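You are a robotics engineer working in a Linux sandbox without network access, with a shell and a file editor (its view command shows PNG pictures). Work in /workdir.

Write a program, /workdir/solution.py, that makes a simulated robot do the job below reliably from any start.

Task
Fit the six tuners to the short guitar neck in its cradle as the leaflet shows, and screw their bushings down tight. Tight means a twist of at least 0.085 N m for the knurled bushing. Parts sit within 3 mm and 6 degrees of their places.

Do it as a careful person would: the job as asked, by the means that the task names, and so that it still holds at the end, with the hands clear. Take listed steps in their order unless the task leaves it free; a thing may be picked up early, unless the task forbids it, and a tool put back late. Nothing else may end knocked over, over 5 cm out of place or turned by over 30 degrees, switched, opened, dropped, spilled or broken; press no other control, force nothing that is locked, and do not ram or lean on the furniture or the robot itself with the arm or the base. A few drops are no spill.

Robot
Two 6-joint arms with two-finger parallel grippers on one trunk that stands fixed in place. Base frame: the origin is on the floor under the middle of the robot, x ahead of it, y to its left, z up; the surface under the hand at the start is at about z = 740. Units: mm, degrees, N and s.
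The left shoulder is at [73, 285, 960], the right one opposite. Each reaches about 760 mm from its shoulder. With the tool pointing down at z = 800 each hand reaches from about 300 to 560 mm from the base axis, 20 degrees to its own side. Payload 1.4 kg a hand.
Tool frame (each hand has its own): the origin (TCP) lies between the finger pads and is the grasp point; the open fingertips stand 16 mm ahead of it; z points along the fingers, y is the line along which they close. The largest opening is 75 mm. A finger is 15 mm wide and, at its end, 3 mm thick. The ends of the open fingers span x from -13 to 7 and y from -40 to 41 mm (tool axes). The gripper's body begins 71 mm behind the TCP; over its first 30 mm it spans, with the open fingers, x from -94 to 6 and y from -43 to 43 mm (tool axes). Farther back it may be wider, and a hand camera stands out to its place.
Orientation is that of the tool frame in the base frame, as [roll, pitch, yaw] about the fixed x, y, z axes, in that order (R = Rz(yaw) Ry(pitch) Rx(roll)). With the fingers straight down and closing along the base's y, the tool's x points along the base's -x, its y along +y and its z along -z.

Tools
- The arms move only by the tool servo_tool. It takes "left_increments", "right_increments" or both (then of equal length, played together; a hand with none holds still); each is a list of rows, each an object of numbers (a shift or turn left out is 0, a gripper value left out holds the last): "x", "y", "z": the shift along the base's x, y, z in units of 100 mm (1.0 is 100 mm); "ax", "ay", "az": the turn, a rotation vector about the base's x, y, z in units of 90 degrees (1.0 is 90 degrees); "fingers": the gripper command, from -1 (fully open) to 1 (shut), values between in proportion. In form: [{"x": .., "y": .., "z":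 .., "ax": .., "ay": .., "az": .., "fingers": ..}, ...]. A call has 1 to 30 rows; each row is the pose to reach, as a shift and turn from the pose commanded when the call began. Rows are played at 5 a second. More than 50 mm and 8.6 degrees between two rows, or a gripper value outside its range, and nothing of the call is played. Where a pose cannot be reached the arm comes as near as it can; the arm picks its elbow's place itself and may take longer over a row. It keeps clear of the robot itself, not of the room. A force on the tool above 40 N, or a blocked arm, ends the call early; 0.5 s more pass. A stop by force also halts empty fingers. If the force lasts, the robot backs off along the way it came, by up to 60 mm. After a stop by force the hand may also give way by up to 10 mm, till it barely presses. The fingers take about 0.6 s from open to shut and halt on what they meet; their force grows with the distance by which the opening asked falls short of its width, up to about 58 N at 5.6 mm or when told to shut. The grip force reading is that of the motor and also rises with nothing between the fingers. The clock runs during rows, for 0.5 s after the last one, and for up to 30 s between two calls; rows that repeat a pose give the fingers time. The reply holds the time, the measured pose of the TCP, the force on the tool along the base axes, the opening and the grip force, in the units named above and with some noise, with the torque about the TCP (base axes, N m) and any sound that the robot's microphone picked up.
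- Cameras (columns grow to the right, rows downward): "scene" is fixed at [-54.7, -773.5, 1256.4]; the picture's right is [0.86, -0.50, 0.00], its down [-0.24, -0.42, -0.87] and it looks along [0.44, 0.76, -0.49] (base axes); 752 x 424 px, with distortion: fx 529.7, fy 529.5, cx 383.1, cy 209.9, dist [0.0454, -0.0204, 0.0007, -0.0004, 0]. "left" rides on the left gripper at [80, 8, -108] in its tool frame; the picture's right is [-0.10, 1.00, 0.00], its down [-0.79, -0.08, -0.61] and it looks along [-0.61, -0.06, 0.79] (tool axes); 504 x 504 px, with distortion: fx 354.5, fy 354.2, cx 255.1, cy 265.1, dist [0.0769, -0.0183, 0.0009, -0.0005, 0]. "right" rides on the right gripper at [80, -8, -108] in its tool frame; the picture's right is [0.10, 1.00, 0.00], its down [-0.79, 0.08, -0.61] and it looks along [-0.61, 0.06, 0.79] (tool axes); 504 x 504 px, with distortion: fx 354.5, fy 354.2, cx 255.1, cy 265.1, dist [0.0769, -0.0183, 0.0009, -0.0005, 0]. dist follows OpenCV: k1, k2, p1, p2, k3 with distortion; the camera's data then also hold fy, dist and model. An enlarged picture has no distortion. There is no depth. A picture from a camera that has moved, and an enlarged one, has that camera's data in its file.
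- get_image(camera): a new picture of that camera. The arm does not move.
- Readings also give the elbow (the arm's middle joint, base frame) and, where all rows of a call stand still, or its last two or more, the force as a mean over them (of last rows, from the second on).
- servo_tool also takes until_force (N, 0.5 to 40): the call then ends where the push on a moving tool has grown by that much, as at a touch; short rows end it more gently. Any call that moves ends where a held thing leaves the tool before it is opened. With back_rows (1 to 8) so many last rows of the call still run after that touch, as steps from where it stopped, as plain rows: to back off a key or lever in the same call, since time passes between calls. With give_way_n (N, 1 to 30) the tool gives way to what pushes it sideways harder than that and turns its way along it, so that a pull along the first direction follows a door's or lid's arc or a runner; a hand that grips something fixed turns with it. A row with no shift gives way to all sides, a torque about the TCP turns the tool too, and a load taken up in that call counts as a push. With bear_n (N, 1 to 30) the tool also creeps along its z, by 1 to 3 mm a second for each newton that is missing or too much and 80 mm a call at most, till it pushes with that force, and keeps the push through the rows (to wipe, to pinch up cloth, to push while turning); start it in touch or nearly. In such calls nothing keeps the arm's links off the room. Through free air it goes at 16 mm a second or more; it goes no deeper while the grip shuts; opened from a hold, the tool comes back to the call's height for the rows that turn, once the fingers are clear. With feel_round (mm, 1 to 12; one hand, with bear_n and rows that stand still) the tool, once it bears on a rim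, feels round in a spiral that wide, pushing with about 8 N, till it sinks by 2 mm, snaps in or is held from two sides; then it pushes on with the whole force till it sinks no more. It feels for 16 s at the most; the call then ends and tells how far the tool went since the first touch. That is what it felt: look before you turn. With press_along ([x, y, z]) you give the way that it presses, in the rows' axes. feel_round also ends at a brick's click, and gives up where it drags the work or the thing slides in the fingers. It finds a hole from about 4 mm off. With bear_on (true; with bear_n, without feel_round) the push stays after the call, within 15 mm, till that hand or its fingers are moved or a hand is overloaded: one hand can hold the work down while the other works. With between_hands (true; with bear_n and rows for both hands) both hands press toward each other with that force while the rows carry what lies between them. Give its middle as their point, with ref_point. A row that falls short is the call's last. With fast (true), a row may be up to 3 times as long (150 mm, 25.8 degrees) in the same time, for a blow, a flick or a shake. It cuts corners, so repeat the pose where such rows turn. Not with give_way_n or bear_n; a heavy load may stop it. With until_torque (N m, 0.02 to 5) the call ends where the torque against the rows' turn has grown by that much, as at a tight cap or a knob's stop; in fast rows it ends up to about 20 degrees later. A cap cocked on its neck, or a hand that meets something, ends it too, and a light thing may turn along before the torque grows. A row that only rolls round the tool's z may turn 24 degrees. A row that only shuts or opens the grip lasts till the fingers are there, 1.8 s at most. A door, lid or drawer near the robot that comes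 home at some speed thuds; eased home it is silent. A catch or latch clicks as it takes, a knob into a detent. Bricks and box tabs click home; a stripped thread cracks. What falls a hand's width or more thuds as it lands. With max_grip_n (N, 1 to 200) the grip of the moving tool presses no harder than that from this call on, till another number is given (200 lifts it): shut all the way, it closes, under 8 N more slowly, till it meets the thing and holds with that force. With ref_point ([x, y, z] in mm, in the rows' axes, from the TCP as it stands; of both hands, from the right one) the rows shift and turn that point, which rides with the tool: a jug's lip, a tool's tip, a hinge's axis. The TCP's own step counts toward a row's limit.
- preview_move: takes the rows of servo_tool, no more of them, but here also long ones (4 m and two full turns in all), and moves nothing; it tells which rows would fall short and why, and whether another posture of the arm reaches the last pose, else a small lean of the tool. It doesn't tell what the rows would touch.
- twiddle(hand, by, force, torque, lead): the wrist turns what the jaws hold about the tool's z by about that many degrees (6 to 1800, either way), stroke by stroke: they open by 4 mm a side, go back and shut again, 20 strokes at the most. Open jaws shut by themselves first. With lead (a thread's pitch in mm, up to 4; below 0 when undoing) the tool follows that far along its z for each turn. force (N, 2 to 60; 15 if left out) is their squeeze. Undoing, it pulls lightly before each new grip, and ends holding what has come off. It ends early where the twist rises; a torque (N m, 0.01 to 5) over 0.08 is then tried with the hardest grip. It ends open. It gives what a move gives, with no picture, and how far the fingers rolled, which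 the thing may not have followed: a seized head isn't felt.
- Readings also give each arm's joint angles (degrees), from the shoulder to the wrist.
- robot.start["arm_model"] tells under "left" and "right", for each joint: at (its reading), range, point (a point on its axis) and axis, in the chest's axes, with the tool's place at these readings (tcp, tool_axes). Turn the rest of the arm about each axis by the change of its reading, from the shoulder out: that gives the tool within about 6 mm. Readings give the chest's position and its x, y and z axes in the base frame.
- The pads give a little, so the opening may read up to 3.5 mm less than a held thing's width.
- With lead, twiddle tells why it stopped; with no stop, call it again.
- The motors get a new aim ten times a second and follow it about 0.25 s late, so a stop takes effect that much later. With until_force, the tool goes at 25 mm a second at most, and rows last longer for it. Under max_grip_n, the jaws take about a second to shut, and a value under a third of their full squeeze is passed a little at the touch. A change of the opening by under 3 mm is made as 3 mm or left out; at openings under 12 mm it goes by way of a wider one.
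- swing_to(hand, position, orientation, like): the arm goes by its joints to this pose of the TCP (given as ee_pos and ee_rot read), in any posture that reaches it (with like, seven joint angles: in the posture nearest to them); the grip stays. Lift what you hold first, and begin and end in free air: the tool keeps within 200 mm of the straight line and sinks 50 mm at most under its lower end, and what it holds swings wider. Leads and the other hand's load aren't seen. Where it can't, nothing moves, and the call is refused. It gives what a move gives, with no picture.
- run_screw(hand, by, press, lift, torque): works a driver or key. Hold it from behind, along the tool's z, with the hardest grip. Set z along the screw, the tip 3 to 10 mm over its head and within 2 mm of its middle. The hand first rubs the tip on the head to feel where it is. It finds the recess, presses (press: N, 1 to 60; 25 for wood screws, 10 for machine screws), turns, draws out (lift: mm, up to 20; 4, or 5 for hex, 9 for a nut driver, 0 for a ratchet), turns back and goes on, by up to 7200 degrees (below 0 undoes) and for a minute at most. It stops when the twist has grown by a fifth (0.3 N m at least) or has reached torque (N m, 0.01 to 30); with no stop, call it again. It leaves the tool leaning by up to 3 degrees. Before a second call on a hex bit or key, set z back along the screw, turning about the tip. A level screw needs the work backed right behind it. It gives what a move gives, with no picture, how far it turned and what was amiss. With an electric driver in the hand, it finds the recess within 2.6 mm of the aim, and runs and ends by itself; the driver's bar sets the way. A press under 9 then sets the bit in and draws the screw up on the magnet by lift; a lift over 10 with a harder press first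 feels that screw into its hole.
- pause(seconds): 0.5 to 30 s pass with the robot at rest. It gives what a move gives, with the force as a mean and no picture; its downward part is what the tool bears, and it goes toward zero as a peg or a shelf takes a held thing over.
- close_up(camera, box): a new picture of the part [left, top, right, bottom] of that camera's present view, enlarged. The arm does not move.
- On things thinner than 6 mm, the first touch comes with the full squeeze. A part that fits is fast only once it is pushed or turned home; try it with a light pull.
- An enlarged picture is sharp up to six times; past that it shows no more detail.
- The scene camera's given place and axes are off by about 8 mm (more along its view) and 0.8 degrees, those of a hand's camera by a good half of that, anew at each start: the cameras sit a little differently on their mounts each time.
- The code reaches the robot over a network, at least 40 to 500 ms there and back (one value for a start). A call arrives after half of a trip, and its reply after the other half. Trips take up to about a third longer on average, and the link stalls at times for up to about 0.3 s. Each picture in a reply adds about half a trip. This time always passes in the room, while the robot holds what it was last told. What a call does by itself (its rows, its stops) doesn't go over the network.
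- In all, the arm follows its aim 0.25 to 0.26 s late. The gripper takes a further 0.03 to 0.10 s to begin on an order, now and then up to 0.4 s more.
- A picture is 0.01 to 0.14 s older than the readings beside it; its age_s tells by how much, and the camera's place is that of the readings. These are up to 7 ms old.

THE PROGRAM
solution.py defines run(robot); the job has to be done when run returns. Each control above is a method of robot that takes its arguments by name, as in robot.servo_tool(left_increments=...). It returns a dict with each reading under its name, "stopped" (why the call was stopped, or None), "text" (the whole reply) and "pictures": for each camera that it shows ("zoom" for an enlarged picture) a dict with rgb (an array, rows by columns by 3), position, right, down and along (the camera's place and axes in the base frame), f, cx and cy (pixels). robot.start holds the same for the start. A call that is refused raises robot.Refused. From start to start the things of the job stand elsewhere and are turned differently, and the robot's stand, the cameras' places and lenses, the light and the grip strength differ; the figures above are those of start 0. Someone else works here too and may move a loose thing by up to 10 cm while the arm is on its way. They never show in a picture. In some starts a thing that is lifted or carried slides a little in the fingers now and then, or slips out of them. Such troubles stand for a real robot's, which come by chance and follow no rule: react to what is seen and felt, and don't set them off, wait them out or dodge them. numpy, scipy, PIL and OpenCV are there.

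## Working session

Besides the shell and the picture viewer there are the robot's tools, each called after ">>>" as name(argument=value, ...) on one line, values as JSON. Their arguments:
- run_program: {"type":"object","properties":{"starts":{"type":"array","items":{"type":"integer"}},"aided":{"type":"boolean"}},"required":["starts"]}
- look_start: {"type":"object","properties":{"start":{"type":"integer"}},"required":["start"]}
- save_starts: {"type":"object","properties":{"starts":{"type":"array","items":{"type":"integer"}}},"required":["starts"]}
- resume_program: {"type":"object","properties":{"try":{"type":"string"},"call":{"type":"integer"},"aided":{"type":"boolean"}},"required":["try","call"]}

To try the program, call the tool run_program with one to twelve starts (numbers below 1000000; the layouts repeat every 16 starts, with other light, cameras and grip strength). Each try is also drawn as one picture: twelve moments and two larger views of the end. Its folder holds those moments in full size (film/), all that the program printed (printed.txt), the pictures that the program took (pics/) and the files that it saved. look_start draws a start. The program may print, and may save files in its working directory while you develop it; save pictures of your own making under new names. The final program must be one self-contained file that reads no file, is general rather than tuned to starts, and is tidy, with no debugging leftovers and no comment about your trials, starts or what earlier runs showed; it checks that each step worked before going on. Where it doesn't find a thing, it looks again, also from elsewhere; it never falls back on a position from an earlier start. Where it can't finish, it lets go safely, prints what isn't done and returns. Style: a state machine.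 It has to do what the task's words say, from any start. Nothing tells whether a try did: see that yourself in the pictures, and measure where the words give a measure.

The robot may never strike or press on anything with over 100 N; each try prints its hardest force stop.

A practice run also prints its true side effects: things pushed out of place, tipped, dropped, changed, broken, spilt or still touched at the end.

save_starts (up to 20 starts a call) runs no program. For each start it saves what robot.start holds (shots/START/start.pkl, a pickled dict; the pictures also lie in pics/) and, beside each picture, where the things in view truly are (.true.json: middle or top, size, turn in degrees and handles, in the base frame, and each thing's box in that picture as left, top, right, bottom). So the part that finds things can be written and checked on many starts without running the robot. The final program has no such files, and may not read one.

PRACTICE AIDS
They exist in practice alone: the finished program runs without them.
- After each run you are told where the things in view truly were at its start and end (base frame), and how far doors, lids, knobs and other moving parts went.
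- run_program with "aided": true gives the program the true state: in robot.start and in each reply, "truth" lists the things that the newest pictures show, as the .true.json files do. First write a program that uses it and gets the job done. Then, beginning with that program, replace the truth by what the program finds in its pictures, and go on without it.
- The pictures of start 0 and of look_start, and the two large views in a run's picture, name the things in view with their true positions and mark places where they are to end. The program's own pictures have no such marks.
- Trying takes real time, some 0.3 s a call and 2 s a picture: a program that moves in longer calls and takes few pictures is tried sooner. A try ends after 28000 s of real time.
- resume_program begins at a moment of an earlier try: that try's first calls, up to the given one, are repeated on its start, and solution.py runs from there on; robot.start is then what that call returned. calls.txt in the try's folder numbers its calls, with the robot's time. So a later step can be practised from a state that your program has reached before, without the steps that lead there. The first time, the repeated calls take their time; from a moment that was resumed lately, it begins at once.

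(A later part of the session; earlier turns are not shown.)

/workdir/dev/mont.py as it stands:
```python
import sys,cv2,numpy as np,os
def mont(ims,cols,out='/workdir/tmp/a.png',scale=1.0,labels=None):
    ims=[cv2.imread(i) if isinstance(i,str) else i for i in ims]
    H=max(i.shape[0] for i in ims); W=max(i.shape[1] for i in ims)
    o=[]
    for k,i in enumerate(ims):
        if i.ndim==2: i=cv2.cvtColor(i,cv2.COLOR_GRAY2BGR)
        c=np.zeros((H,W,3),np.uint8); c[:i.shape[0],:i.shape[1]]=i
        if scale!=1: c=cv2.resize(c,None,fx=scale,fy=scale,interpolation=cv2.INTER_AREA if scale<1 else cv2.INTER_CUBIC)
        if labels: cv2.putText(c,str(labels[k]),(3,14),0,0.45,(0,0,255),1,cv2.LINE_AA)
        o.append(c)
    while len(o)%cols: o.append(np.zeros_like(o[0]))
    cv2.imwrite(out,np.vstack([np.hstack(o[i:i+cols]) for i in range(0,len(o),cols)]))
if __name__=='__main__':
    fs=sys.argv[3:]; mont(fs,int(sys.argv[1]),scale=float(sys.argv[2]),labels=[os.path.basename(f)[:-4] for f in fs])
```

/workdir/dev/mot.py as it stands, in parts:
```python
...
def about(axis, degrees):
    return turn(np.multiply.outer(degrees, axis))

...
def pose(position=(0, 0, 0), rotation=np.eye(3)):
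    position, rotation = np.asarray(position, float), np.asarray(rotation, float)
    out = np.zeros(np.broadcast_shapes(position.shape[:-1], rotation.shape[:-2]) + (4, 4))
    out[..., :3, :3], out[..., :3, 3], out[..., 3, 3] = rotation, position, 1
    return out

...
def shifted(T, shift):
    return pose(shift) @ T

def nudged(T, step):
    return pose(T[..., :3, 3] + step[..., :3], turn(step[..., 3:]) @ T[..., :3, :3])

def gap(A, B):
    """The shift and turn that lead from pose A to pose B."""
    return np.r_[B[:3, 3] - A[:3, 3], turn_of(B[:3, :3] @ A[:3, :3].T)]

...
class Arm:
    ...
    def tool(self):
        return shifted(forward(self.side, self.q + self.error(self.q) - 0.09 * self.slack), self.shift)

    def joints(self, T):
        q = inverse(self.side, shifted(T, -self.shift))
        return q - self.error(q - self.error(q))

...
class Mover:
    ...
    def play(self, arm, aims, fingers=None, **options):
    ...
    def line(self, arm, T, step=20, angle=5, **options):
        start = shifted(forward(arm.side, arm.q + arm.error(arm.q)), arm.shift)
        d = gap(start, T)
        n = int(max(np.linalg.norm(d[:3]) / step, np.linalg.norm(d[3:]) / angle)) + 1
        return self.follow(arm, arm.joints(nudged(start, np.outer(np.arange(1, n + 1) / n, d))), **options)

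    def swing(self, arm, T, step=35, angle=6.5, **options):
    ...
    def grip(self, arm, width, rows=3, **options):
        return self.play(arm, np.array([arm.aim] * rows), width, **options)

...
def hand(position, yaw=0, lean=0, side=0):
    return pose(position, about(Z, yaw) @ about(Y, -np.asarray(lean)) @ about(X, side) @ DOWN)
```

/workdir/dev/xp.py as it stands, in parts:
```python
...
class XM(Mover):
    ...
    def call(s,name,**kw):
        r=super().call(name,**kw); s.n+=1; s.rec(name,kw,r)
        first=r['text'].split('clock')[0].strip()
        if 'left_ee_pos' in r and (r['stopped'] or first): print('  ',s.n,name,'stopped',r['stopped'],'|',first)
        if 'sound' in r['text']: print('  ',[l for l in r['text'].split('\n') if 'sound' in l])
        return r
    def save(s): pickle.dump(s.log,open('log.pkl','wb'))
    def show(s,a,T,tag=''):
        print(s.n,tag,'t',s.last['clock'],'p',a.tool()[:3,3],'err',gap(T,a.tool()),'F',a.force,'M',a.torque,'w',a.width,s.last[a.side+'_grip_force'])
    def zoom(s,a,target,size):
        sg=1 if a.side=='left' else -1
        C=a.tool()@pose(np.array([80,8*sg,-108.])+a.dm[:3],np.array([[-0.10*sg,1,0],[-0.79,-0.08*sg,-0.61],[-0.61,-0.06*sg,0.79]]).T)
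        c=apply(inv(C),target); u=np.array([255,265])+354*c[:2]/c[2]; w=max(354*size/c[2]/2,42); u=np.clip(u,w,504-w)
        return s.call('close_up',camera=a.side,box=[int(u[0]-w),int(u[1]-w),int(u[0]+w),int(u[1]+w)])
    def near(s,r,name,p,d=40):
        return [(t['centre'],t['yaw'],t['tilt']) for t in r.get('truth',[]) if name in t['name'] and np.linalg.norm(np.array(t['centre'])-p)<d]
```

```bash
cd /workdir; ls runs; cat runs/012*/printed.txt | cut -c1-330
```

```text
002_start1
003_start2
004_start2
005_start0
006_start0
007_start0
008_start0
009_start0
010_start0
011_start0
012_start0
   8 servo_tool stopped stopped in row 4 (right hand): the force on the tool changed by as much as was asked; the commanded pose now lies on the row's line, as far along as the tool got | 
[ 0. -0.] from [ 1.27 -0.18  8.42] to [ 2.11  0.6   6.96  0.02 -0.21  0.14] [-3.7 -2.3 -0.8] 32.8
[([358.0, -104.0, 790.0], -89.0, 0)] [([317.0, 120.0, 765.0], -90.0, 0)]
   12 servo_tool stopped stopped in row 3 (right hand): the force on the tool changed by as much as was asked; the commanded pose now lies on the row's line, as far along as the tool got | 
[-1.84 -0.  ] from [-1.6  -0.08  8.73] to [-2.3  -0.04  8.78 -0.06  0.18  0.03] [0.9 0.3 1.9] 36.1
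   15 servo_tool stopped stopped in row 4 (right hand): the force on the tool changed by as much as was asked; the commanded pose now lies on the row's line, as far along as the tool got | 
[0.   1.65] from [-1.86  0.27  8.68] to [-2.05  0.25  8.44 -0.17  0.37  0.07] [4.7 2.  3.9] 39.3
   18 servo_tool stopped stopped in row 7 (right hand): the force on the tool changed by as much as was asked; the commanded pose now lies on the row's line, as far along as the tool got | 
[0.43 0.  ] from [-0.16  0.48  8.05] to [ 0.29  0.46  2.27  0.15 -0.39 -0.03] [-1.9 -1.3  1.8] 43.1
   21 servo_tool stopped stopped in row 6 (right hand): the force on the tool changed by as much as was asked; the commanded pose now lies on the row's line, as far along as the tool got | 
[0.   1.74] from [0.7  0.79 8.23] to [ 0.43  0.74  3.7  -0.27  0.28  0.1 ] [ 0.1  0.1 -0.9] 46.7
   24 servo_tool stopped stopped in row 3 (right hand): the force on the tool changed by as much as was asked; the commanded pose now lies on the row's line, as far along as the tool got | 
[ 1.26 -0.  ] from [1.58 0.31 7.97] to [ 1.8   0.2   7.05  0.06 -0.39 -0.08] [ 1.9  1.8 -0.9] 49.8
   27 servo_tool stopped stopped in row 3 (right hand): the force on the tool changed by as much as was asked; the commanded pose now lies on the row's line, as far along as the tool got | 
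[ 0.   -1.87] from [-1.91 -2.77  8.82] to [-2.15 -3.31  8.4   0.17 -0.05  0.12] [3.6 3.2 3.4] 52.8
   30 servo_tool stopped stopped in row 5 (right hand): the force on the tool changed by as much as was asked; the commanded pose now lies on the row's line, as far along as the tool got | 
[ 0.92 -0.  ] from [0.91 0.09 8.06] to [ 1.1   0.61  5.48  0.18 -0.28  0.32] [0.6 0.6 0. ] 56.3
   33 servo_tool stopped stopped in row 4 (right hand): the force on the tool changed by as much as was asked; the commanded pose now lies on the row's line, as far along as the tool got | 
[0.   0.17] from [ 0.67 -0.2   7.33] to [ 1.39  0.32  4.89  0.11 -0.12 -0.03] [-3.6 -2.6  0.4] 59.6
   36 servo_tool stopped stopped in row 2 (right hand): the force on the tool changed by as much as was asked; the commanded pose now lies on the row's line, as far along as the tool got | 
[-0.8 -0. ] from [0.02 0.24 7.13] to [-0.17  0.54  6.24  0.26 -0.48  0.11] [-2.8 -1.9 -0.1] 62.3
   39 servo_tool stopped stopped in row 3 (right hand): the force on the tool changed by as much as was asked; the commanded pose now lies on the row's line, as far along as the tool got | 
[-0.  -1.5] from [ 1.32 -1.84  8.71] to [ 1.4  -2.03  9.    0.04 -0.11 -0.25] [3.1 2.6 2.2] 65.2
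[([357.0, -107.0, 792.0], -90.0, 0)] [([317.0, 120.0, 765.0], -90.0, 0)]
   43 servo_tool stopped stopped in row 2 (right hand): the force on the tool changed by as much as was asked; the commanded pose now lies on the row's line, as far along as the tool got | 
[0.68 0.  ] from [2.11 1.29 9.31] to [ 3.9   2.89  8.91  0.68 -1.1   0.16] [-0.9 -0.8  2. ] 68.4
   46 servo_tool stopped stopped in row 3 (right hand): the force on the tool changed by as much as was asked; the commanded pose now lies on the row's line, as far along as the tool got | 
[ 0.   -0.47] from [-3.58 -1.88  8.85] to [-3.63 -2.3   8.77 -0.21  0.4  -0.02] [4.  4.2 2.9] 71.4
   49 servo_tool stopped stopped in row 4 (right hand): the force on the tool changed by as much as was asked; the commanded pose now lies on the row's line, as far along as the tool got | 
[1.99 0.  ] from [3.97 0.99 8.16] to [ 4.32  1.08  8.32  0.63 -0.43 -0.2 ] [ 0.  -0.3  2.6] 74.7
   52 servo_tool stopped stopped in row 5 (right hand): the force on the tool changed by as much as was asked; the commanded pose now lies on the row's line, as far along as the tool got | 
[0.  0.6] from [0.94 0.36 8.2 ] to [ 1.31  0.75  5.17  0.18 -0.87  0.22] [0.9 0.2 2.8] 78.2
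   55 servo_tool stopped stopped in row 2 (right hand): the force on the tool changed by as much as was asked; the commanded pose now lies on the row's line, as far along as the tool got | 
[ 0.75 -0.  ] from [1.84 1.67 8.48] to [ 1.5   2.19  8.74  0.58 -0.45 -0.03] [-0.1  0.3  2.2] 81.1
   58 servo_tool stopped stopped in row 4 (right hand): the force on the tool changed by as much as was asked; the commanded pose now lies on the row's line, as far along as the tool got | 
[-0.    0.89] from [-2.28 -1.27  8.41] to [-2.59 -1.38  8.49 -0.24  0.35 -0.04] [ 1.4 -0.4  2.3] 84.3
   61 servo_tool stopped stopped in row 3 (right hand): the force on the tool changed by as much as was asked; the commanded pose now lies on the row's line, as far along as the tool got | 
[ 0.1 -0. ] from [-2.32 -1.09  8.51] to [-2.65 -0.99  8.54 -0.29  0.47 -0.02] [1.4 1.  2. ] 87.3
   64 servo_tool stopped stopped in row 3 (right hand): the force on the tool changed by as much as was asked; the commanded pose now lies on the row's line, as far along as the tool got | 
[-0.    1.56] from [-2.04 -0.77  8.5 ] to [-2.51 -1.17  8.42 -0.19  0.34 -0.05] [2.3 1.2 1.3] 90.4
   67 servo_tool stopped stopped in row 5 (right hand): the force on the tool changed by as much as was asked; the commanded pose now lies on the row's line, as far along as the tool got | 
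[ 1.74 -0.  ] from [ 2.22 -0.22  7.2 ] to [ 3.09  0.53  5.24  0.39 -0.86  0.33] [2.4 2.1 1.5] 93.8
[([359.0, -104.0, 789.0], -89.0, 1)] [([317.0, 120.0, 765.0], -90.0, 0)]
feel [0 2] from [1.96 1.49 8.98] to [ 0.73  0.71  6.75  3.16 -0.51  0.42] [-0.16 -0.48  7.85] 17.299999999999997
[([358.0, -103.0, 792.0], -89.0, 4)] [([317.0, 120.0, 765.0], -90.0, 0)]
feel [ 0 -2] from [ -1.35 -10.     7.8 ] to [ -2.04 -11.1    7.38  -0.86  -0.94  -0.63] [0.27 0.08 7.95] 16.80000000000001
[([355.0, -116.0, 793.0], -91.0, 1)] [([317.0, 120.0, 765.0], -90.0, 0)]
feel [2 2] from [-2.12 -0.64  7.89] to [ 5.36 -0.88  3.49  0.32  0.88 -0.56] [-0.37 -0.46  7.78] 16.899999999999977
[([363.0, -106.0, 788.0], -90.0, 1)] [([317.0, 120.0, 765.0], -90.0, 0)]
feel [-2  0] from [-2.07 -1.4   8.  ] to [ 8.14 -3.21  3.93  1.99  0.57  0.15] [-0.65 -0.67  7.8 ] 16.900000000000006
[([364.0, -105.0, 789.0], -89.0, 2)] [([317.0, 120.0, 765.0], -90.0, 0)]
feel [-2 -2] from [ 1.08 -5.36  7.68] to [-6.96 -6.07  7.99 -0.64 -1.54  0.31] [ 0.35 -0.3   8.02] 10.800000000000011
[([349.0, -110.0, 793.0], -89.0, 1)] [([317.0, 120.0, 765.0], -90.0, 0)]
feel [ 2 -2] from [3.18 0.22 5.48] to [ 3.73  0.    3.12  0.26 -1.81 -0.06] [-0.26 -0.81  7.94] 17.30000000000001
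[([361.0, -105.0, 789.0], -90.0, 2)] [([317.0, 120.0, 765.0], -90.0, 0)]
```

```bash
cd /workdir
cat runs/008_start0/printed.txt | cut -c1-260
```

```text
zero mean [-1.04 -0.98  2.17 -0.19 -0.29 -0.02  0.51 -0.46 -0.59] std [0.13 0.08 0.08 0.   0.03 0.05 0.05 0.01 0.  ] step [0.05 0.05 0.06 0.01 0.02 0.05 0.05 0.01 0.01]
[[-1.3 -1.2 -1.2 -1.1 -1.1 -1.1 -1.  -1.  -1.  -0.9 -0.9 -0.9 -0.9 -0.9]
 [-1.1 -1.1 -1.1 -1.  -1.  -1.  -1.  -0.9 -0.9 -0.9 -0.9 -0.9 -0.9 -1. ]
 [ 2.2  2.2  2.2  2.2  2.2  2.2  2.2  2.2  2.2  2.2  2.2  2.2  2.1  1.9]]
0.1 mean [-1.21 -0.12  1.56 -0.06 -0.27  0.07  0.27 -0.43 -0.45] std [0.32 0.55 0.51 0.08 0.07 0.09 0.09 0.01 0.08] step [0.25 0.34 0.25 0.05 0.05 0.05 0.04 0.01 0.03]
[[-0.9 -0.9 -0.9 -1.2 -0.9 -0.9 -1.1 -0.9 -1.4 -1.6 -1.6 -1.7 -1.7 -1.2]
 [-1.  -1.  -1.  -0.5  0.4  0.4  0.4  0.6  0.3  0.1  0.1  0.   0.  -0.5]
 [ 2.   2.1  2.2  2.3  2.1  2.1  1.3  1.2  0.9  1.   1.1  1.1  1.2  1.2]]
1mm mean [-1.05 -0.25  2.03 -0.1  -0.34  0.07  0.32 -0.42 -0.36] std [0.47 0.42 0.52 0.05 0.09 0.15 0.1  0.02 0.03] step [0.41 0.51 0.46 0.07 0.08 0.13 0.1  0.02 0.05]
[[-1.1 -1.1 -0.6 -0.7 -0.8 -0.6 -0.8 -1.7 -1.7 -1.6 -1.9 -1.  -0.7 -0.4]
 [-0.6 -0.2 -0.6 -0.4  0.   0.4  0.2 -0.8 -0.7 -0.6  0.  -0.3 -0.5  0.6]
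 [ 1.6  2.3  2.4  2.7  2.7  2.5  2.6  2.   1.2  1.2  1.5  2.3  1.7  1.7]]
10 down 12 0 {} mean [-1.46 -0.16  2.18 -0.07 -0.35  0.06  0.41 -0.44 -0.27] std [0.66 0.62 0.48 0.13 0.11 0.12 0.06 0.01 0.06] step [0.8  0.59 0.49 0.11 0.15 0.19 0.08 0.01 0.07]
[[-1.4 -1.3 -1.3 -2.4 -2.1 -2.4 -0.5 -0.9 -0.8]
 [-0.8 -0.5  0.4  0.   0.8  0.6 -0.1 -0.8 -1. ]
 [ 2.6  2.6  2.6  2.5  2.   1.8  2.   2.4  1.1]]
10 down 12 4 {} mean [-0.83  0.    1.68 -0.09 -0.3   0.08  0.21 -0.41 -0.22] std [0.53 0.93 0.48 0.12 0.14 0.25 0.13 0.01 0.03] step [0.92 0.47 0.7  0.1  0.08 0.26 0.17 0.01 0.04]
[[-0.7 -0.7 -0.4 -1.7  0.2 -0.7 -1.2 -0.9 -1.4]
 [ 0.5  1.1  1.1  0.9  0.4 -0.7 -0.9 -1.3 -1.1]
 [ 1.3  1.5  1.7  1.7  2.8  1.4  1.   1.7  2. ]]
10 down 1 0 {} mean [-1.18  0.33  1.68 -0.01 -0.28  0.05  0.27 -0.4  -0.2 ] std [0.53 0.56 0.74 0.07 0.14 0.14 0.08 0.04 0.04] step [0.82 0.74 1.26 0.12 0.22 0.17 0.13 0.02 0.07]
[[-1.8 -1.3 -1.6 -0.3 -0.8 -1.1 -0.6 -2.  -1.1]
 [ 0.   0.3  0.7  1.1 -0.1  0.7  0.7  0.5 -0.9]
 [ 1.7  1.5  1.6  0.8  1.6  2.1  3.2  0.5  2.1]]
10 down 1 4 {} mean [-1.27  0.08  1.6  -0.01 -0.3   0.1   0.25 -0.32 -0.15] std [0.53 0.41 0.66 0.05 0.17 0.2  0.12 0.01 0.03] step [0.7  0.64 1.16 0.08 0.24 0.26 0.19 0.02 0.05]
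[[-1.4 -0.6 -1.6 -1.3 -0.3 -1.  -1.5 -1.5 -2.2]
 [-0.2  0.3  0.1 -0.2  0.9  0.3  0.1 -0.7  0.1]
 [ 2.1  0.7  2.2  1.7  2.2  0.2  1.6  1.8  1.9]]
10 down 2 0 {'until_force': 10} mean [-1.41  0.11  1.84  0.01 -0.37  0.15  0.24 -0.32 -0.13] std [0.36 0.45 0.29 0.07 0.07 0.14 0.09 0.   0.04] step [0.54 0.49 0.45 0.08 0.09 0.19 0.13 0.   0.05]
[[-1.4 -1.7 -1.4 -1.6 -1.4 -1.1 -0.6 -1.9 -1.6]
 [ 0.9  0.1  0.  -0.7 -0.4  0.2  0.3  0.6  0. ]
 [ 1.8  1.8  2.2  1.4  1.9  2.3  1.9  1.9  1.4]]
```

```bash
cd /workdir; cat > solution.py <<'EOF'
import sys,os,time
sys.path.insert(0,'/workdir/dev')
from xp import *
def run(robot):
    m=XM(robot); a=m.R; a.lag=np.array([0.1,0.35,0.27,0.8,0.5,0.7])
    m.grip(a,0,2,max_grip_n=200)
    P=pose([317+24,-107,764],about(Z,-90)); G=hand([342.47+1.2,-107+1.3,785.94+0.5])
    for z in(30,15,30,15): m.line(a,shifted(G,[0,0,z]))
    rng=np.random.default_rng(0)
    def tr():
        r=m.zoom(a,P[:3,3]+[8,0,15],90); print(m.near(r,'tuner',P[:3,3]),m.near(r,'cradle',[317,120,765]))
    def steps(Ts,last,g=.6,hold=0):
        e=gap(last,a.tool())*g
        lead=a.aim-a.joints(nudged(last,e))
        m.play(a,a.joints(np.array(Ts+Ts[-1:]*hold))+lead)
    for i in range(24):
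        dx,dy=[1,rng.uniform(-2,2)]
        H=lambda z:shifted(G,[dx,dy,z])
        m.line(a,H(24),hold=0); m.line(a,H(13),hold=0); e=gap(H(13),a.tool())[:3]
        steps([H(10),H(7.5)],H(13),.8); e0=gap(H(7.5),a.tool())[:3]
        steps([H(6),H(5),H(4)],H(7.5),.5); print('%5.2f'%dy,e,e0,gap(H(4),a.tool())[:3],'y from %.2f to %.2f z %.2f'%(e0[1]+dy,*gap(G,a.tool())[1:3]),a.force)
        if i%12==0: tr()
    tr()
    for dx,dy in[(0,0),(0,1.5),(0,-1.5),(1.5,1.5),(-1.5,0),(-1.5,-1.5),(1.5,-1.5),(-1.5,1.5)]:
        piv=G[:3,3]+[0,9,-22]
        def H(x,y,z,r): return pose(piv+[x+dx,y+dy,z],about(X,-r))@shifted(G,-piv)
        m.line(a,H(2,-3,24,12),hold=0); m.line(a,H(2,-3,12,12),hold=0)
        steps([H(2,-3,8,12),H(2,-3,4,12)],H(2,-3,12,12),.8); print(dx,dy,'dip',gap(H(2,-3,4,12),a.tool()),a.force)
        steps([H(2,-1,4,12),H(2,1,4,12),H(2,3,4,12)],H(2,-3,4,12),0);print('   wall',gap(H(2,3,4,12),a.tool()),a.force)
        steps([H(2,3,4,r) for r in(10,8,6,4,2,0)],H(2,3,4,12),0);print('   up',gap(G,a.tool()),a.force)
        steps([H(x,2,3.5,0) for x in(0,-2,-4)],H(2,3,4,0),0);print('   in',gap(G,a.tool()),a.force)
        steps([H(-4,2,z,0) for z in(2,1,0)],H(-4,2,3.5,0),0);print('   down',gap(G,a.tool()),a.force)
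        tr()
        m.line(a,shifted(G,[0,0,14]),hold=0)
    m.line(a,shifted(G,[0,0,16]))
    m.save()
EOF
```

```text
(no output)
```

>>> resume_program(try="011_start0", call=15, aided=true)

```text
start 0: the program ran to its end; ended at 214 s after 177 calls; force stops 0; side effects: tn tuner0 is still touched; picture: runs/013_start0/film.png
truly, at the start (base frame, mm): short guitar neck middle [472.0, 124.0, 753.0], turned -88.0 degrees; sealed tuner middle [332.0, -445.0, 760.0], turned -9.0 degrees; sealed tuner middle [625.0, -275.0, 760.0], turned -54.0 degrees; sealed tuner middle [337.0, -310.0, 769.0], turned 180.0 degrees; sealed tuner middle [397.0, -320.0, 769.0], turned -163.0 degrees; sealed tuner middle [207.0, -170.0, 760.0], turned -8.0 degrees; sealed tuner middle [526.0, -226.0, 760.0], turned -2.0 degrees; knurled bushing middle [215.0, -1.0, 746.0], turned -2.0 degrees; knurled bushing middle [347.0, -204.0, 746.0], turned 155.0 degrees; knurled bushing middle [331.0, -257.0, 755.0], turned -41.0 degrees; knurled bushing middle [396.0, -188.0, 746.0], turned -160.0 degrees; knurled bushing middle [525.0, -289.0, 746.0], turned -42.0 degrees; tuner board middle [357.0, -285.0, 749.0], turned -90.0 degrees; neck cradle middle [317.0, 120.0, 765.0], turned -90.0 degrees; red patch lead middle [439.0, -567.0, 743.0]; tuner leaflet middle [663.0, -21.0, 873.0], turned -93.0 degrees
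truly, at the end (base frame, mm): short guitar neck middle [472.0, 124.0, 753.0], turned -88.0 degrees; sealed tuner middle [352.0, -106.0, 799.0], turned -90.0 degrees; sealed tuner middle [625.0, -275.0, 760.0], turned -54.0 degrees; sealed tuner middle [337.0, -310.0, 769.0], turned 180.0 degrees; sealed tuner middle [397.0, -320.0, 769.0], turned -163.0 degrees; sealed tuner middle [526.0, -226.0, 760.0], turned -2.0 degrees; knurled bushing middle [347.0, -204.0, 746.0], turned 155.0 degrees; knurled bushing middle [331.0, -257.0, 755.0], turned -41.0 degrees; knurled bushing middle [396.0, -188.0, 746.0], turned -160.0 degrees; knurled bushing middle [525.0, -289.0, 746.0], turned -42.0 degrees; tuner board middle [357.0, -285.0, 749.0], turned -90.0 degrees; neck cradle middle [317.0, 120.0, 765.0], turned -90.0 degrees; tuner leaflet middle [663.0, -21.0, 873.0], turned -93.0 degrees; carton middle [317.0, 610.0, 750.0], turned 0.0 degrees; carton middle [447.0, 610.0, 749.0], turned 0.0 degrees
 4.6]
   in [ 0.77  0.11  1.14 -1.   -0.56  0.06] [4.7 0.2 6.2]
   down [-0.01 -0.01  0.91 -0.8  -0.75  0.12] [ 4.9  1.1 10.8]
[([355.0, -105.0, 786.0], -90.0, 1)] [([317.0, 120.0, 765.0], -90.0, 0)]
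0 -1.5 dip [ 1.27 -0.15  1.24  0.07 -0.33 -0.  ] [4.  2.9 9.2]
   wall [ 0.78 -4.72  0.24 -0.72 -0.14  0.54] [-1.8 -3.2  7.8]
   up [ 1.38 -3.    6.75 -1.58 -0.27 -0.03] [ 2.2  0.5 16.7]
   in [ 0.27 -3.26  6.89 -0.77 -0.95  0.09] [ 4.8 -0.2 18.8]
   down [ 0.02 -3.09  6.5  -0.73 -0.91  0.24] [ 2.5 -2.3 22.6]
[([356.0, -108.0, 792.0], -90.0, 1)] [([317.0, 120.0, 765.0], -90.0, 0)]
1.5 1.5 dip [ 2.21 -0.41  1.25  0.02 -0.58  0.01] [1.6 1.2 4.5]
   wall [ 0.95 -4.14 -0.36 -0.21 -0.21  0.54] [-3.3 -4.4  2.6]
   up [ 1.43  0.06  1.75 -1.4   0.52  0.16] [2.9 1.7 3.8]
   in [ 0.64  0.38  1.46 -0.68 -0.35  0.46] [5.4 1.6 3.9]
   down [ 0.22  0.22  0.85 -0.59 -0.44  0.42] [4.  0.6 9.6]
[([355.0, -105.0, 786.0], -89.0, 1)] [([317.0, 120.0, 765.0], -90.0, 0)]
-1.5 0 dip [ 1.47 -0.52  0.68 -0.25 -0.12  0.3 ] [-1.8 -1.3  4.7]
   wall [ 1.62 -2.69 -0.99 -0.43 -0.04  0.8 ] [-2.8 -4.7  1.7]
   up [ 0.87 -0.03  1.63 -1.29 -0.17  0.27] [3.  2.  2.9]
   in [-0.12  0.78  1.5  -0.48 -0.64  0.46] [ 4.5 -0.6  4.5]
   down [-0.3   0.57  0.7  -0.45 -0.72  0.47] [4.2 0.7 9.9]
[([355.0, -105.0, 786.0], -89.0, 1)] [([317.0, 120.0, 765.0], -90.0, 0)]
-1.5 -1.5 dip [ 2.01  0.41  1.14 -0.05 -0.53 -0.11] [1.9 0.3 8.9]
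   wall [ 1.31 -4.03  0.33 -0.93 -0.44  0.5 ] [-2.1 -3.3  6.5]
   up [ 0.5  -2.09  6.61 -1.82 -0.59 -0.42] [ 2.3  0.8 16.6]
   in [-0.71 -2.28  6.17 -1.31 -1.27 -0.31] [ 2.  -2.4 20.2]
   down [-1.38 -2.8   5.7  -1.41 -1.13 -0.22] [ 2.9 -1.7 26.7]
[([355.0, -107.0, 792.0], -90.0, 2)] [([317.0, 120.0, 765.0], -90.0, 0)]
1.5 -1.5 dip [ 0.8  -0.3   0.81 -0.34  0.11 -0.12] [1.  0.8 8.8]
   wall [ 0.18 -4.19  0.2  -1.11 -0.36  0.83] [-1.6 -2.7  7.5]
   up [ 2.57 -2.98  6.16 -1.68 -0.17  0.07] [ 2.8  0.6 17.9]
   in [ 1.5  -2.98  6.   -1.17 -0.95  0.15] [ 4.  -0.7 20. ]
   down [ 1.07 -3.1   5.7  -1.14 -1.04  0.21] [ 2.5 -2.7 24.2]
[([357.0, -108.0, 792.0], -89.0, 2)] [([317.0, 120.0, 765.0], -90.0, 0)]
-1.5 1.5 dip [ 1.79  0.44 -1.08  0.09 -0.55 -0.14] [-0.6  0.1  1.2]
   wall [ 1.21 -4.   -2.79 -0.36 -0.16  0.19] [-4.3 -4.8  1.1]
   up [ 0.68  0.91  1.48 -1.43 -0.48 -0.32] [3.7 1.1 5.8]
   in [-0.5   1.13  1.12 -0.73 -1.16 -0.26] [ 6.1 -0.7  8. ]
   down [-0.66  0.92  0.3  -0.63 -1.26 -0.21] [ 2.6 -0.3 12.3]
[([355.0, -105.0, 786.0], -90.0, 1)] [([317.0, 120.0, 765.0], -90.0, 0)]
```

```bash
cd /workdir; cat runs/013*/printed.txt | cut -c1-200 | head -62
```

```text
 0.55 [-0.27 -0.4   0.7 ] [ 0.14 -0.11 -0.99] [ 0.17  0.13 -0.82] y from 0.44 to 0.67 z 3.18 [ 0.4 -0.7  1.9]
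[([356.0, -104.0, 786.0], -89.0, 0)] [([317.0, 120.0, 765.0], -90.0, 0)]
-0.92 [-1.31 -1.3  -2.57] [ 0.7   1.22 -0.34] [0.53 0.75 0.52] y from 0.29 to -0.17 z 4.52 [ 0.8 -0.5  1.2]
-1.84 [-1.49 -0.33 -1.53] [0.89 1.5  0.83] [ 0.74  0.14 -1.27] y from -0.34 to -1.70 z 2.73 [-3.6 -3.   0.6]
-1.93 [-1.36 -0.84  1.25] [ 1.55  1.23 -0.49] [ 1.36  0.88 -0.87] y from -0.70 to -1.05 z 3.13 [ 0.5 -0.5  1.8]
 1.25 [0.75 0.34 0.03] [-0.04  0.33  0.92] [-0.83  0.64  3.64] y from 1.58 to 1.89 z 7.64 [ 2.2 -0.8 16.6]
 1.65 [-1.34 -0.8  -2.41] [-0.14  0.53  1.41] [-0.35  0.27  3.91] y from 2.18 to 1.92 z 7.91 [-2.2 -2.5 10.2]
 0.43 [0.5  0.51 0.51] [0.47 0.66 1.28] [-0.3   0.69  3.76] y from 1.08 to 1.12 z 7.76 [ 4.  -0.4 17.8]
 0.92 [-3.02 -0.59 -0.34] [-1.03 -0.04  0.89] [-1.08 -0.35  3.4 ] y from 0.87 to 0.57 z 7.40 [-2.6 -2.4 12.1]
 0.17 [-0.44  0.68  0.46] [0.45 0.38 1.36] [0.09 0.57 3.74] y from 0.55 to 0.75 z 7.74 [-1.9 -1.7 14. ]
 1.74 [ 0.39  0.25 -0.15] [0.75 0.43 1.37] [-0.16  0.85  3.75] y from 2.17 to 2.59 z 7.75 [-2.1 -2.3 12.4]
 1.26 [ 1.   -0.66  0.18] [-0.65  0.29  1.09] [-0.93  0.21  3.81] y from 1.55 to 1.47 z 7.81 [-0.5 -2.2 14.7]
-1.99 [-0.06  0.05  0.47] [ 0.44  2.   -0.51] [0.15 1.92 0.56] y from 0.01 to -0.06 z 4.56 [0.  0.1 1.8]
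 1.43 [-1.3  -0.41  1.12] [0.66 0.41 1.22] [-0.23  0.98  3.67] y from 1.84 to 2.41 z 7.67 [ 0.3 -1.4 13.7]
[([355.0, -102.0, 792.0], -89.0, 1)] [([317.0, 120.0, 765.0], -90.0, 0)]
-1.87 [-0.85  0.12  1.26] [ 1.85  1.84 -1.23] [ 0.68  0.87 -0.33] y from -0.02 to -0.99 z 3.67 [-1.2 -0.1  1.1]
 0.92 [ 0.38 -0.06 -0.29] [2.05 1.48 1.06] [1.18 1.63 3.73] y from 2.39 to 2.55 z 7.73 [ 2.4  0.  15.9]
-1.30 [-0.35 -0.87  0.1 ] [ 1.95  1.68 -1.26] [ 0.29  0.58 -0.46] y from 0.38 to -0.72 z 3.54 [0.1 0.2 2.2]
 1.45 [1.14 0.84 2.  ] [1.11 1.14 0.92] [0.23 1.54 3.6 ] y from 2.60 to 2.99 z 7.60 [ 3.9  0.2 18.8]
 0.17 [-0.32  1.49 -0.79] [1.5  1.17 1.1 ] [0.37 1.88 3.58] y from 1.33 to 2.04 z 7.58 [-1.3 -2.3 14.5]
-0.80 [ 2.37  1.98 -1.98] [0.78 0.69 0.79] [0.09 0.35 0.27] y from -0.11 to -0.45 z 4.27 [0.1 0.  1.1]
-0.31 [-1.27 -1.13 -0.39] [ 0.77  0.41 -0.55] [0.43 0.54 0.12] y from 0.10 to 0.23 z 4.12 [ 0.6 -1.1  1.9]
-1.89 [0.22 1.09 1.58] [2.15 1.81 1.06] [ 0.87  0.98 -1.12] y from -0.07 to -0.91 z 2.88 [-1.8 -0.5  1.3]
-1.50 [-1.26 -1.01 -0.41] [ 1.63  1.   -0.19] [0.91 0.56 0.73] y from -0.51 to -0.95 z 4.73 [-0.3 -0.4  1.7]
 0.68 [ 0.09 -1.16  0.88] [ 0.91 -0.42 -0.5 ] [ 0.41 -0.04 -0.16] y from 0.26 to 0.64 z 3.84 [1.  0.  1.3]
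 0.59 [1.09 0.92 0.06] [0.89 1.05 1.01] [0.4  0.75 3.46] y from 1.64 to 1.33 z 7.46 [ 0.  -2.5 16.6]
[([356.0, -103.0, 792.0], -90.0, 0)] [([317.0, 120.0, 765.0], -90.0, 0)]
0 0 dip [ 1.55  0.45  1.18  0.07 -0.54  0.19] [0.3 0.9 6.8]
   wall [ 1.11 -4.18  0.2  -0.34  0.03  0.42] [-3.3 -3.3  6.1]
   up [ 1.9  -1.13  6.75 -1.37 -0.07  0.47] [ 3.1  1.  16.1]
   in [ 0.59 -1.31  6.67 -0.75 -0.94  0.76] [ 4.7  0.1 19. ]
   down [ 0.7  -0.19  1.55 -0.36 -1.08  0.76] [ 0.5 -1.1 10.4]
[([355.0, -105.0, 786.0], -89.0, 1)] [([317.0, 120.0, 765.0], -90.0, 0)]
0 1.5 dip [ 0.3  -0.09 -1.51 -0.17 -0.23 -0.22] [-1.1 -0.6  1.9]
   wall [-0.15 -4.52 -2.82 -0.76  0.05  0.26] [-4.3 -4.6  1.3]
   up [ 1.69 -0.18  1.57 -1.51  0.02 -0.13] [3.3 2.5 4.6]
   in [ 0.77  0.11  1.14 -1.   -0.56  0.06] [4.7 0.2 6.2]
   down [-0.01 -0.01  0.91 -0.8  -0.75  0.12] [ 4.9  1.1 10.8]
[([355.0, -105.0, 786.0], -90.0, 1)] [([317.0, 120.0, 765.0], -90.0, 0)]
0 -1.5 dip [ 1.27 -0.15  1.24  0.07 -0.33 -0.  ] [4.  2.9 9.2]
   wall [ 0.78 -4.72  0.24 -0.72 -0.14  0.54] [-1.8 -3.2  7.8]
   up [ 1.38 -3.    6.75 -1.58 -0.27 -0.03] [ 2.2  0.5 16.7]
   in [ 0.27 -3.26  6.89 -0.77 -0.95  0.09] [ 4.8 -0.2 18.8]
   down [ 0.02 -3.09  6.5  -0.73 -0.91  0.24] [ 2.5 -2.3 22.6]
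[([356.0, -108.0, 792.0], -90.0, 1)] [([317.0, 120.0, 765.0], -90.0, 0)]
1.5 1.5 dip [ 2.21 -0.41  1.25  0.02 -0.58  0.01] [1.6 1.2 4.5]
   wall [ 0.95 -4.14 -0.36 -0.21 -0.21  0.54] [-3.3 -4.4  2.6]
   up [ 1.43  0.06  1.75 -1.4   0.52  0.16] [2.9 1.7 3.8]
   in [ 0.64  0.38  1.46 -0.68 -0.35  0.46] [5.4 1.6 3.9]
   down [ 0.22  0.22  0.85 -0.59 -0.44  0.42] [4.  0.6 9.6]
[([355.0, -105.0, 786.0], -89.0, 1)] [([317.0, 120.0, 765.0], -90.0, 0)]
-1.5 0 dip [ 1.47 -0.52  0.68 -0.25 -0.12  0.3 ] [-1.8 -1.3  4.7]
   wall [ 1.62 -2.69 -0.99 -0.43 -0.04  0.8 ] [-2.8 -4.7  1.7]
   up [ 0.87 -0.03  1.63 -1.29 -0.17  0.27] [3.  2.  2.9]
   in [-0.12  0.78  1.5  -0.48 -0.64  0.46] [ 4.5 -0.6  4.5]
   down [-0.3   0.57  0.7  -0.45 -0.72  0.47] [4.2 0.7 9.9]
[([355.0, -105.0, 786.0], -89.0, 1)] [([317.0, 120.0, 765.0], -90.0, 0)]
-1.5 -1.5 dip [ 2.01  0.41  1.14 -0.05 -0.53 -0.11] [1.9 0.3 8.9]
   wall [ 1.31 -4.03  0.33 -0.93 -0.44  0.5 ] [-2.1 -3.3  6.5]
   up [ 0.5  -2.09  6.61 -1.82 -0.59 -0.42] [ 2.3  0.8 16.6]
   in [-0.71 -2.28  6.17 -1.31 -1.27 -0.31] [ 2.  -2.4 20.2]
   down [-1.38 -2.8   5.7  -1.41 -1.13 -0.22] [ 2.9 -1.7 26.7]
```

```bash
cd /workdir
cat >> dev/xp.py <<'EOF'
    def steps(m,a,Ts,last,g=.6,hold=1,**kw):
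        e=gap(last,a.tool())*g
        lead=a.aim-a.joints(nudged(last,e))
        return m.play(a,a.joints(np.array(Ts+Ts[-1:]*hold))+lead,**kw)
EOF
cat > solution.py <<'EOF'
import sys,os,time
sys.path.insert(0,'/workdir/dev')
from xp import *
def run(robot):
    m=XM(robot); a=m.R; a.lag=np.array([0.1,0.35,0.27,0.8,0.5,0.7]); l=m.L
    G=hand([342.47+1.4,-107+0.8,785.94+2]); H=lambda z:shifted(G,[0,0,z])
    for z in(30,15,30): m.line(a,H(z))
    for i in range(4):
        m.line(a,H(24),hold=0); m.line(a,H(14),hold=2); m.steps(a,[H(11),H(8)],H(14),.8); m.show(a,H(8)); m.steps(a,[H(6),H(4)],H(8),.5); m.show(a,H(4))
        if gap(H(4),a.tool())[2]<1.4: break
    m.steps(a,[H(2),H(0)],H(4),.5); m.show(a,H(0))
    m.grip(a,28); m.line(a,H(60)); r=m.zoom(a,[345,-105,780],90); print(m.near(r,'tuner',[345,-105,780]))
    m.swing(a,hand([330,-200,880],30,10))
    c=np.array([472,124,753.]); d=about(Z,2)@Y
    T=hand(c+10*d+[0,0,745+16-753],-88)
    m.swing(l,shifted(T,[0,0,90])); m.line(l,shifted(T,[0,0,25])); m.call('get_image',camera='left'); m.line(l,T,hold=2); m.show(l,T); m.call('get_image',camera='left')
    m.grip(l,0,5); m.show(l,T,'grip'); r=m.call('get_image',camera='left'); print(m.near(r,'neck',c,100))
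    m.line(l,shifted(T,[0,0,15]),step=5,hold=3); m.show(l,shifted(T,[0,0,15]),'lift'); r=m.call('get_image',camera='left'); print([t for t in r['truth'] if 'neck' in t['name']])
    m.line(l,shifted(T,[0,0,75]),step=10,hold=3); m.show(l,shifted(T,[0,0,75]),'lift'); r=m.call('get_image',camera='right'); print([t for t in r['truth'] if 'guitar' in t['name']])
    m.call('pause',seconds=5);  r=m.call('get_image',camera='scene'); print([t for t in r['truth'] if 'guitar' in t['name']])
    m.save()
EOF
```

```text
(no output)
```

>>> resume_program(try="011_start0", call=15, aided=true)

```text
start 0: the program ran to its end; ended at 64 s after 29 calls; force stops 0; side effects: tn neck is still touched; picture: runs/014_start0/film.png
truly, at the start (base frame, mm): short guitar neck middle [472.0, 124.0, 753.0], turned -88.0 degrees; sealed tuner middle [332.0, -445.0, 760.0], turned -9.0 degrees; sealed tuner middle [625.0, -275.0, 760.0], turned -54.0 degrees; sealed tuner middle [337.0, -310.0, 769.0], turned 180.0 degrees; sealed tuner middle [397.0, -320.0, 769.0], turned -163.0 degrees; sealed tuner middle [207.0, -170.0, 760.0], turned -8.0 degrees; sealed tuner middle [526.0, -226.0, 760.0], turned -2.0 degrees; knurled bushing middle [215.0, -1.0, 746.0], turned -2.0 degrees; knurled bushing middle [347.0, -204.0, 746.0], turned 155.0 degrees; knurled bushing middle [331.0, -257.0, 755.0], turned -41.0 degrees; knurled bushing middle [396.0, -188.0, 746.0], turned -160.0 degrees; knurled bushing middle [525.0, -289.0, 746.0], turned -42.0 degrees; tuner board middle [357.0, -285.0, 749.0], turned -90.0 degrees; neck cradle middle [317.0, 120.0, 765.0], turned -90.0 degrees; red patch lead middle [439.0, -567.0, 743.0]; tuner leaflet middle [663.0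, -21.0, 873.0], turned -93.0 degrees
truly, at the end (base frame, mm): short guitar neck middle [473.0, 123.0, 826.0], turned -88.0 degrees; sealed tuner middle [356.0, -105.0, 785.0], turned -89.0 degrees; sealed tuner middle [625.0, -275.0, 760.0], turned -54.0 degrees; sealed tuner middle [337.0, -310.0, 769.0], turned 180.0 degrees; sealed tuner middle [397.0, -320.0, 769.0], turned -163.0 degrees; sealed tuner middle [207.0, -170.0, 760.0], turned -8.0 degrees; sealed tuner middle [526.0, -226.0, 760.0], turned -2.0 degrees; knurled bushing middle [178.0, -236.0, 746.0], turned 95.0 degrees; knurled bushing middle [347.0, -204.0, 746.0], turned 155.0 degrees; knurled bushing middle [331.0, -257.0, 755.0], turned -41.0 degrees; knurled bushing middle [396.0, -188.0, 746.0], turned -160.0 degrees; knurled bushing middle [525.0, -289.0, 746.0], turned -42.0 degrees; tuner board middle [357.0, -285.0, 749.0], turned -90.0 degrees; neck cradle middle [317.0, 120.0, 765.0], turned -90.0 degrees; tuner leaflet middle [663.0, -21.0, 873.0], turned -93.0 degrees; red patch lead middle [439.0, -567.0, 743.0]
6  t 30.8 p [ 343.44 -106.66  796.13] err [-0.43 -0.46  0.19  0.08 -0.25  0.18] F [ 0.3 -0.8  1.5] M [-0.02  0.06  0.01] w 16.8 36.8
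7  t 32.1 p [ 342.84 -106.89  794.25] err [-1.03 -0.69  2.31 -0.02  0.14  0.12] F [-3.2 -2.5  9.1] M [-0.04  0.03  0.05] w 16.8 36.7
10  t 35.5 p [ 344.58 -107.31  795.75] err [ 0.71 -1.11 -0.19  0.03  0.02 -0.07] F [-1.9 -1.2  1.1] M [-0.05  0.03 -0.02] w 16.8 36.7
11  t 36.8 p [ 345.25 -106.63  791.02] err [ 1.38 -0.43 -0.92  0.11 -0.08 -0.03] F [ 0.6 -0.9  2.6] M [ 0.01  0.03 -0.02] w 16.8 37.0
12  t 38.0 p [ 345.2  -106.56  788.52] err [ 1.33 -0.36  0.58  0.14 -0.16 -0.03] F [ 0.1 -0.1  4.4] M [-0.08  0.06  0.03] w 16.8 36.3
[([356.0, -105.0, 785.0], -89.0, 0)]
20  t 50.2 p [472.36 133.79 762.34] err [ 0.71 -0.2   1.34 -0.37  0.3  -0.07] F [-0.53 -0.07  1.8 ] M [-0.02  0.03 -0.03] w 75.0 0.0
22 grip t 52.3 p [472.   134.26 761.35] err [ 0.35  0.27  0.35 -0.21  0.18 -0.12] F [ 4.   -2.24  4.67] M [-0.06  0.37  0.01] w 46.5 58.1
[([471.0, 124.0, 753.0], -88.0, 0)]
24 lift t 54.6 p [473.46 133.68 774.05] err [ 1.81 -0.31 -1.95 -0.29  0.28 -0.07] F [ 1.52 -1.   -7.98] M [-0.09 -0.09 -0.04] w 46.5 57.7
[{'name': 'short guitar neck', 'centre': [473.0, 123.0, 764.0], 'size': [596.0, 75.0, 26.0], 'yaw': -88.0, 'tilt': 0, 'foot_top_z': [750.0, 779.0]}, {'name': 'neck cradle', 'centre': [317.0, 120.0, 765.0], 'size': [590.0, 90.0, 50.0], 'yaw': -90.0, 'tilt': 0, 'foot_top_z': [740.0, 790.0]}]
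26 lift t 57.5 p [471.65 134.5  834.75] err [-0.    0.5  -1.25 -0.36  0.28 -0.11] F [ 1.13 -0.52 -7.75] M [-0.07 -0.06  0.  ] w 46.5 58.0
[{'name': 'short guitar neck', 'centre': [472.0, 124.0, 824.0], 'size': [596.0, 75.0, 26.0], 'yaw': -88.0, 'tilt': 0, 'foot_top_z': [809.0, 839.0]}]
[{'name': 'short guitar neck', 'centre': [473.0, 123.0, 826.0], 'size': [596.0, 75.0, 26.0], 'yaw': -88.0, 'tilt': 0, 'foot_top_z': [810.0, 841.0]}]
```

```bash
cd /workdir; cat runs/014*/printed.txt | cut -c1-400 | head -62; python3 dev/mont.py 4 0.8 $(ls runs/014_start0/pics/*.png | tail -7)
```

```text
6  t 30.8 p [ 343.44 -106.66  796.13] err [-0.43 -0.46  0.19  0.08 -0.25  0.18] F [ 0.3 -0.8  1.5] M [-0.02  0.06  0.01] w 16.8 36.8
7  t 32.1 p [ 342.84 -106.89  794.25] err [-1.03 -0.69  2.31 -0.02  0.14  0.12] F [-3.2 -2.5  9.1] M [-0.04  0.03  0.05] w 16.8 36.7
10  t 35.5 p [ 344.58 -107.31  795.75] err [ 0.71 -1.11 -0.19  0.03  0.02 -0.07] F [-1.9 -1.2  1.1] M [-0.05  0.03 -0.02] w 16.8 36.7
11  t 36.8 p [ 345.25 -106.63  791.02] err [ 1.38 -0.43 -0.92  0.11 -0.08 -0.03] F [ 0.6 -0.9  2.6] M [ 0.01  0.03 -0.02] w 16.8 37.0
12  t 38.0 p [ 345.2  -106.56  788.52] err [ 1.33 -0.36  0.58  0.14 -0.16 -0.03] F [ 0.1 -0.1  4.4] M [-0.08  0.06  0.03] w 16.8 36.3
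[([356.0, -105.0, 785.0], -89.0, 0)]
20  t 50.2 p [472.36 133.79 762.34] err [ 0.71 -0.2   1.34 -0.37  0.3  -0.07] F [-0.53 -0.07  1.8 ] M [-0.02  0.03 -0.03] w 75.0 0.0
22 grip t 52.3 p [472.   134.26 761.35] err [ 0.35  0.27  0.35 -0.21  0.18 -0.12] F [ 4.   -2.24  4.67] M [-0.06  0.37  0.01] w 46.5 58.1
[([471.0, 124.0, 753.0], -88.0, 0)]
24 lift t 54.6 p [473.46 133.68 774.05] err [ 1.81 -0.31 -1.95 -0.29  0.28 -0.07] F [ 1.52 -1.   -7.98] M [-0.09 -0.09 -0.04] w 46.5 57.7
[{'name': 'short guitar neck', 'centre': [473.0, 123.0, 764.0], 'size': [596.0, 75.0, 26.0], 'yaw': -88.0, 'tilt': 0, 'foot_top_z': [750.0, 779.0]}, {'name': 'neck cradle', 'centre': [317.0, 120.0, 765.0], 'size': [590.0, 90.0, 50.0], 'yaw': -90.0, 'tilt': 0, 'foot_top_z': [740.0, 790.0]}]
26 lift t 57.5 p [471.65 134.5  834.75] err [-0.    0.5  -1.25 -0.36  0.28 -0.11] F [ 1.13 -0.52 -7.75] M [-0.07 -0.06  0.  ] w 46.5 58.0
[{'name': 'short guitar neck', 'centre': [472.0, 124.0, 824.0], 'size': [596.0, 75.0, 26.0], 'yaw': -88.0, 'tilt': 0, 'foot_top_z': [809.0, 839.0]}]
[{'name': 'short guitar neck', 'centre': [473.0, 123.0, 826.0], 'size': [596.0, 75.0, 26.0], 'yaw': -88.0, 'tilt': 0, 'foot_top_z': [810.0, 841.0]}]
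```

View /workdir/tmp/a.png

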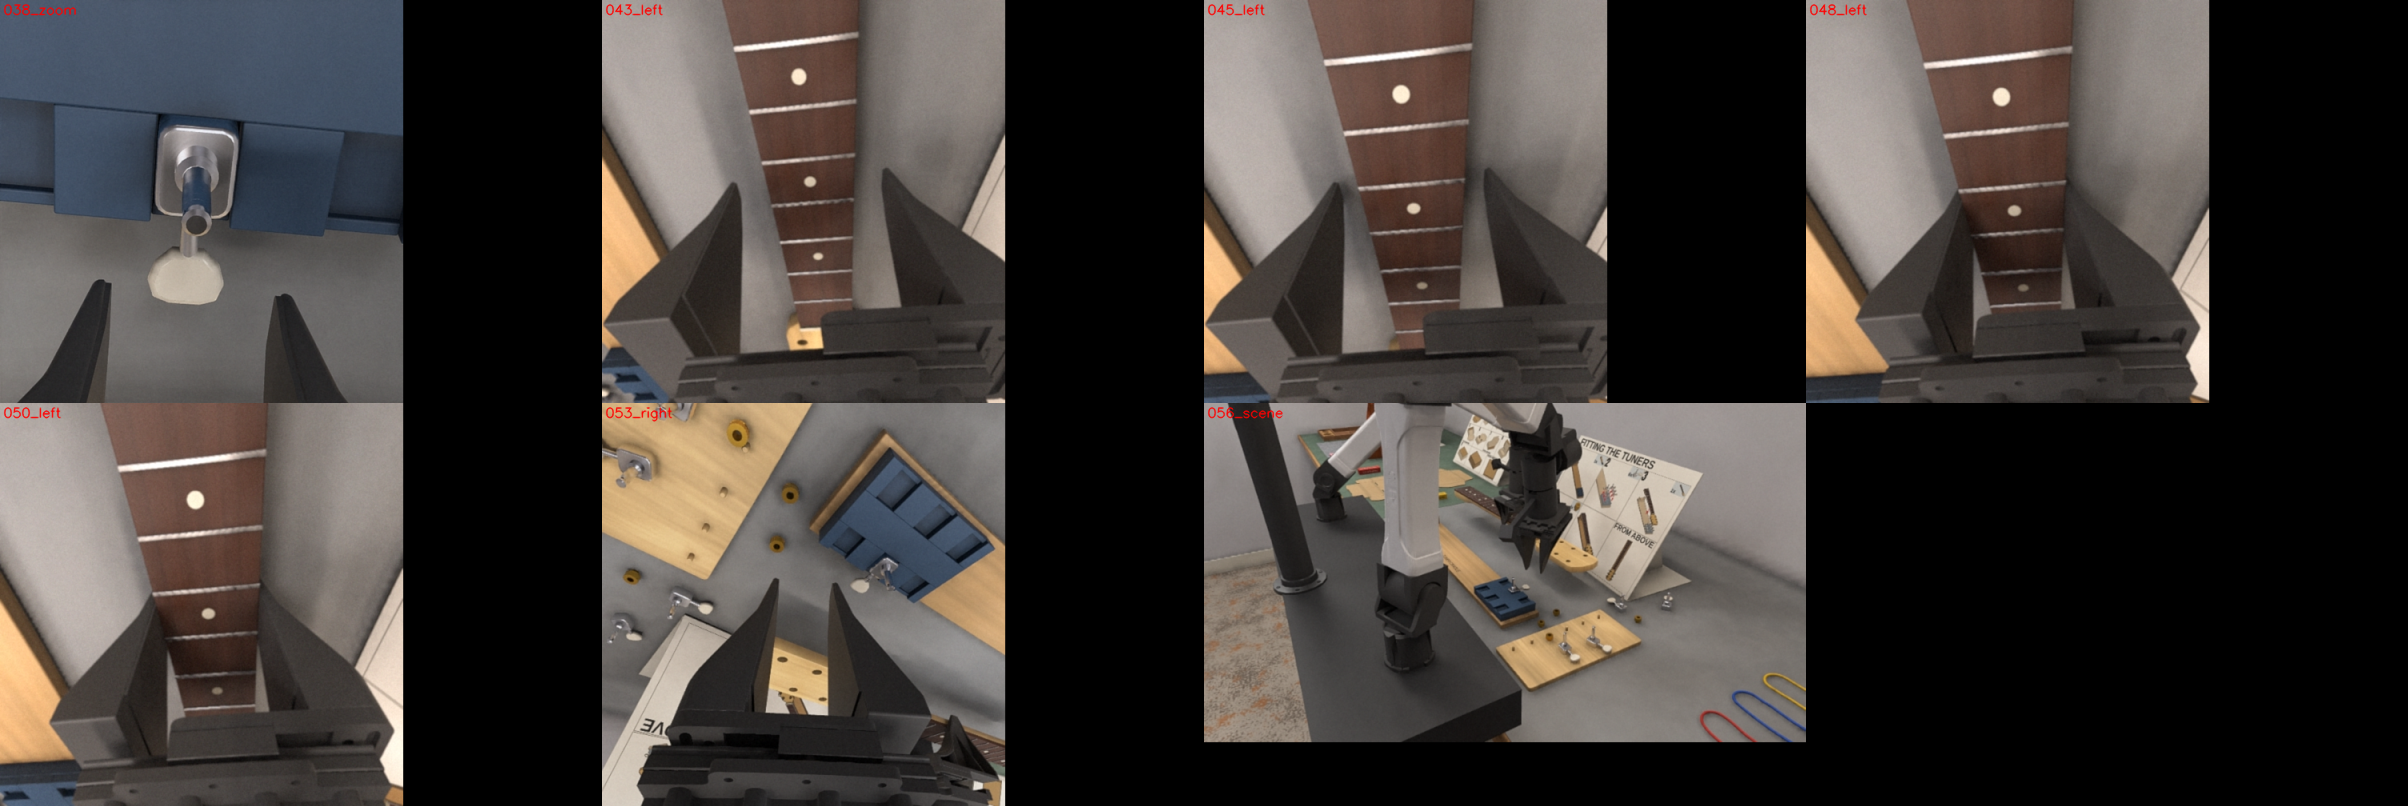

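```bash
cd /workdir
python3 dev/mont.py 4 0.8 $(for i in $(seq 0 15); do echo shots/$i/pics/000_right.png; done)
```

```text
(no output)
```

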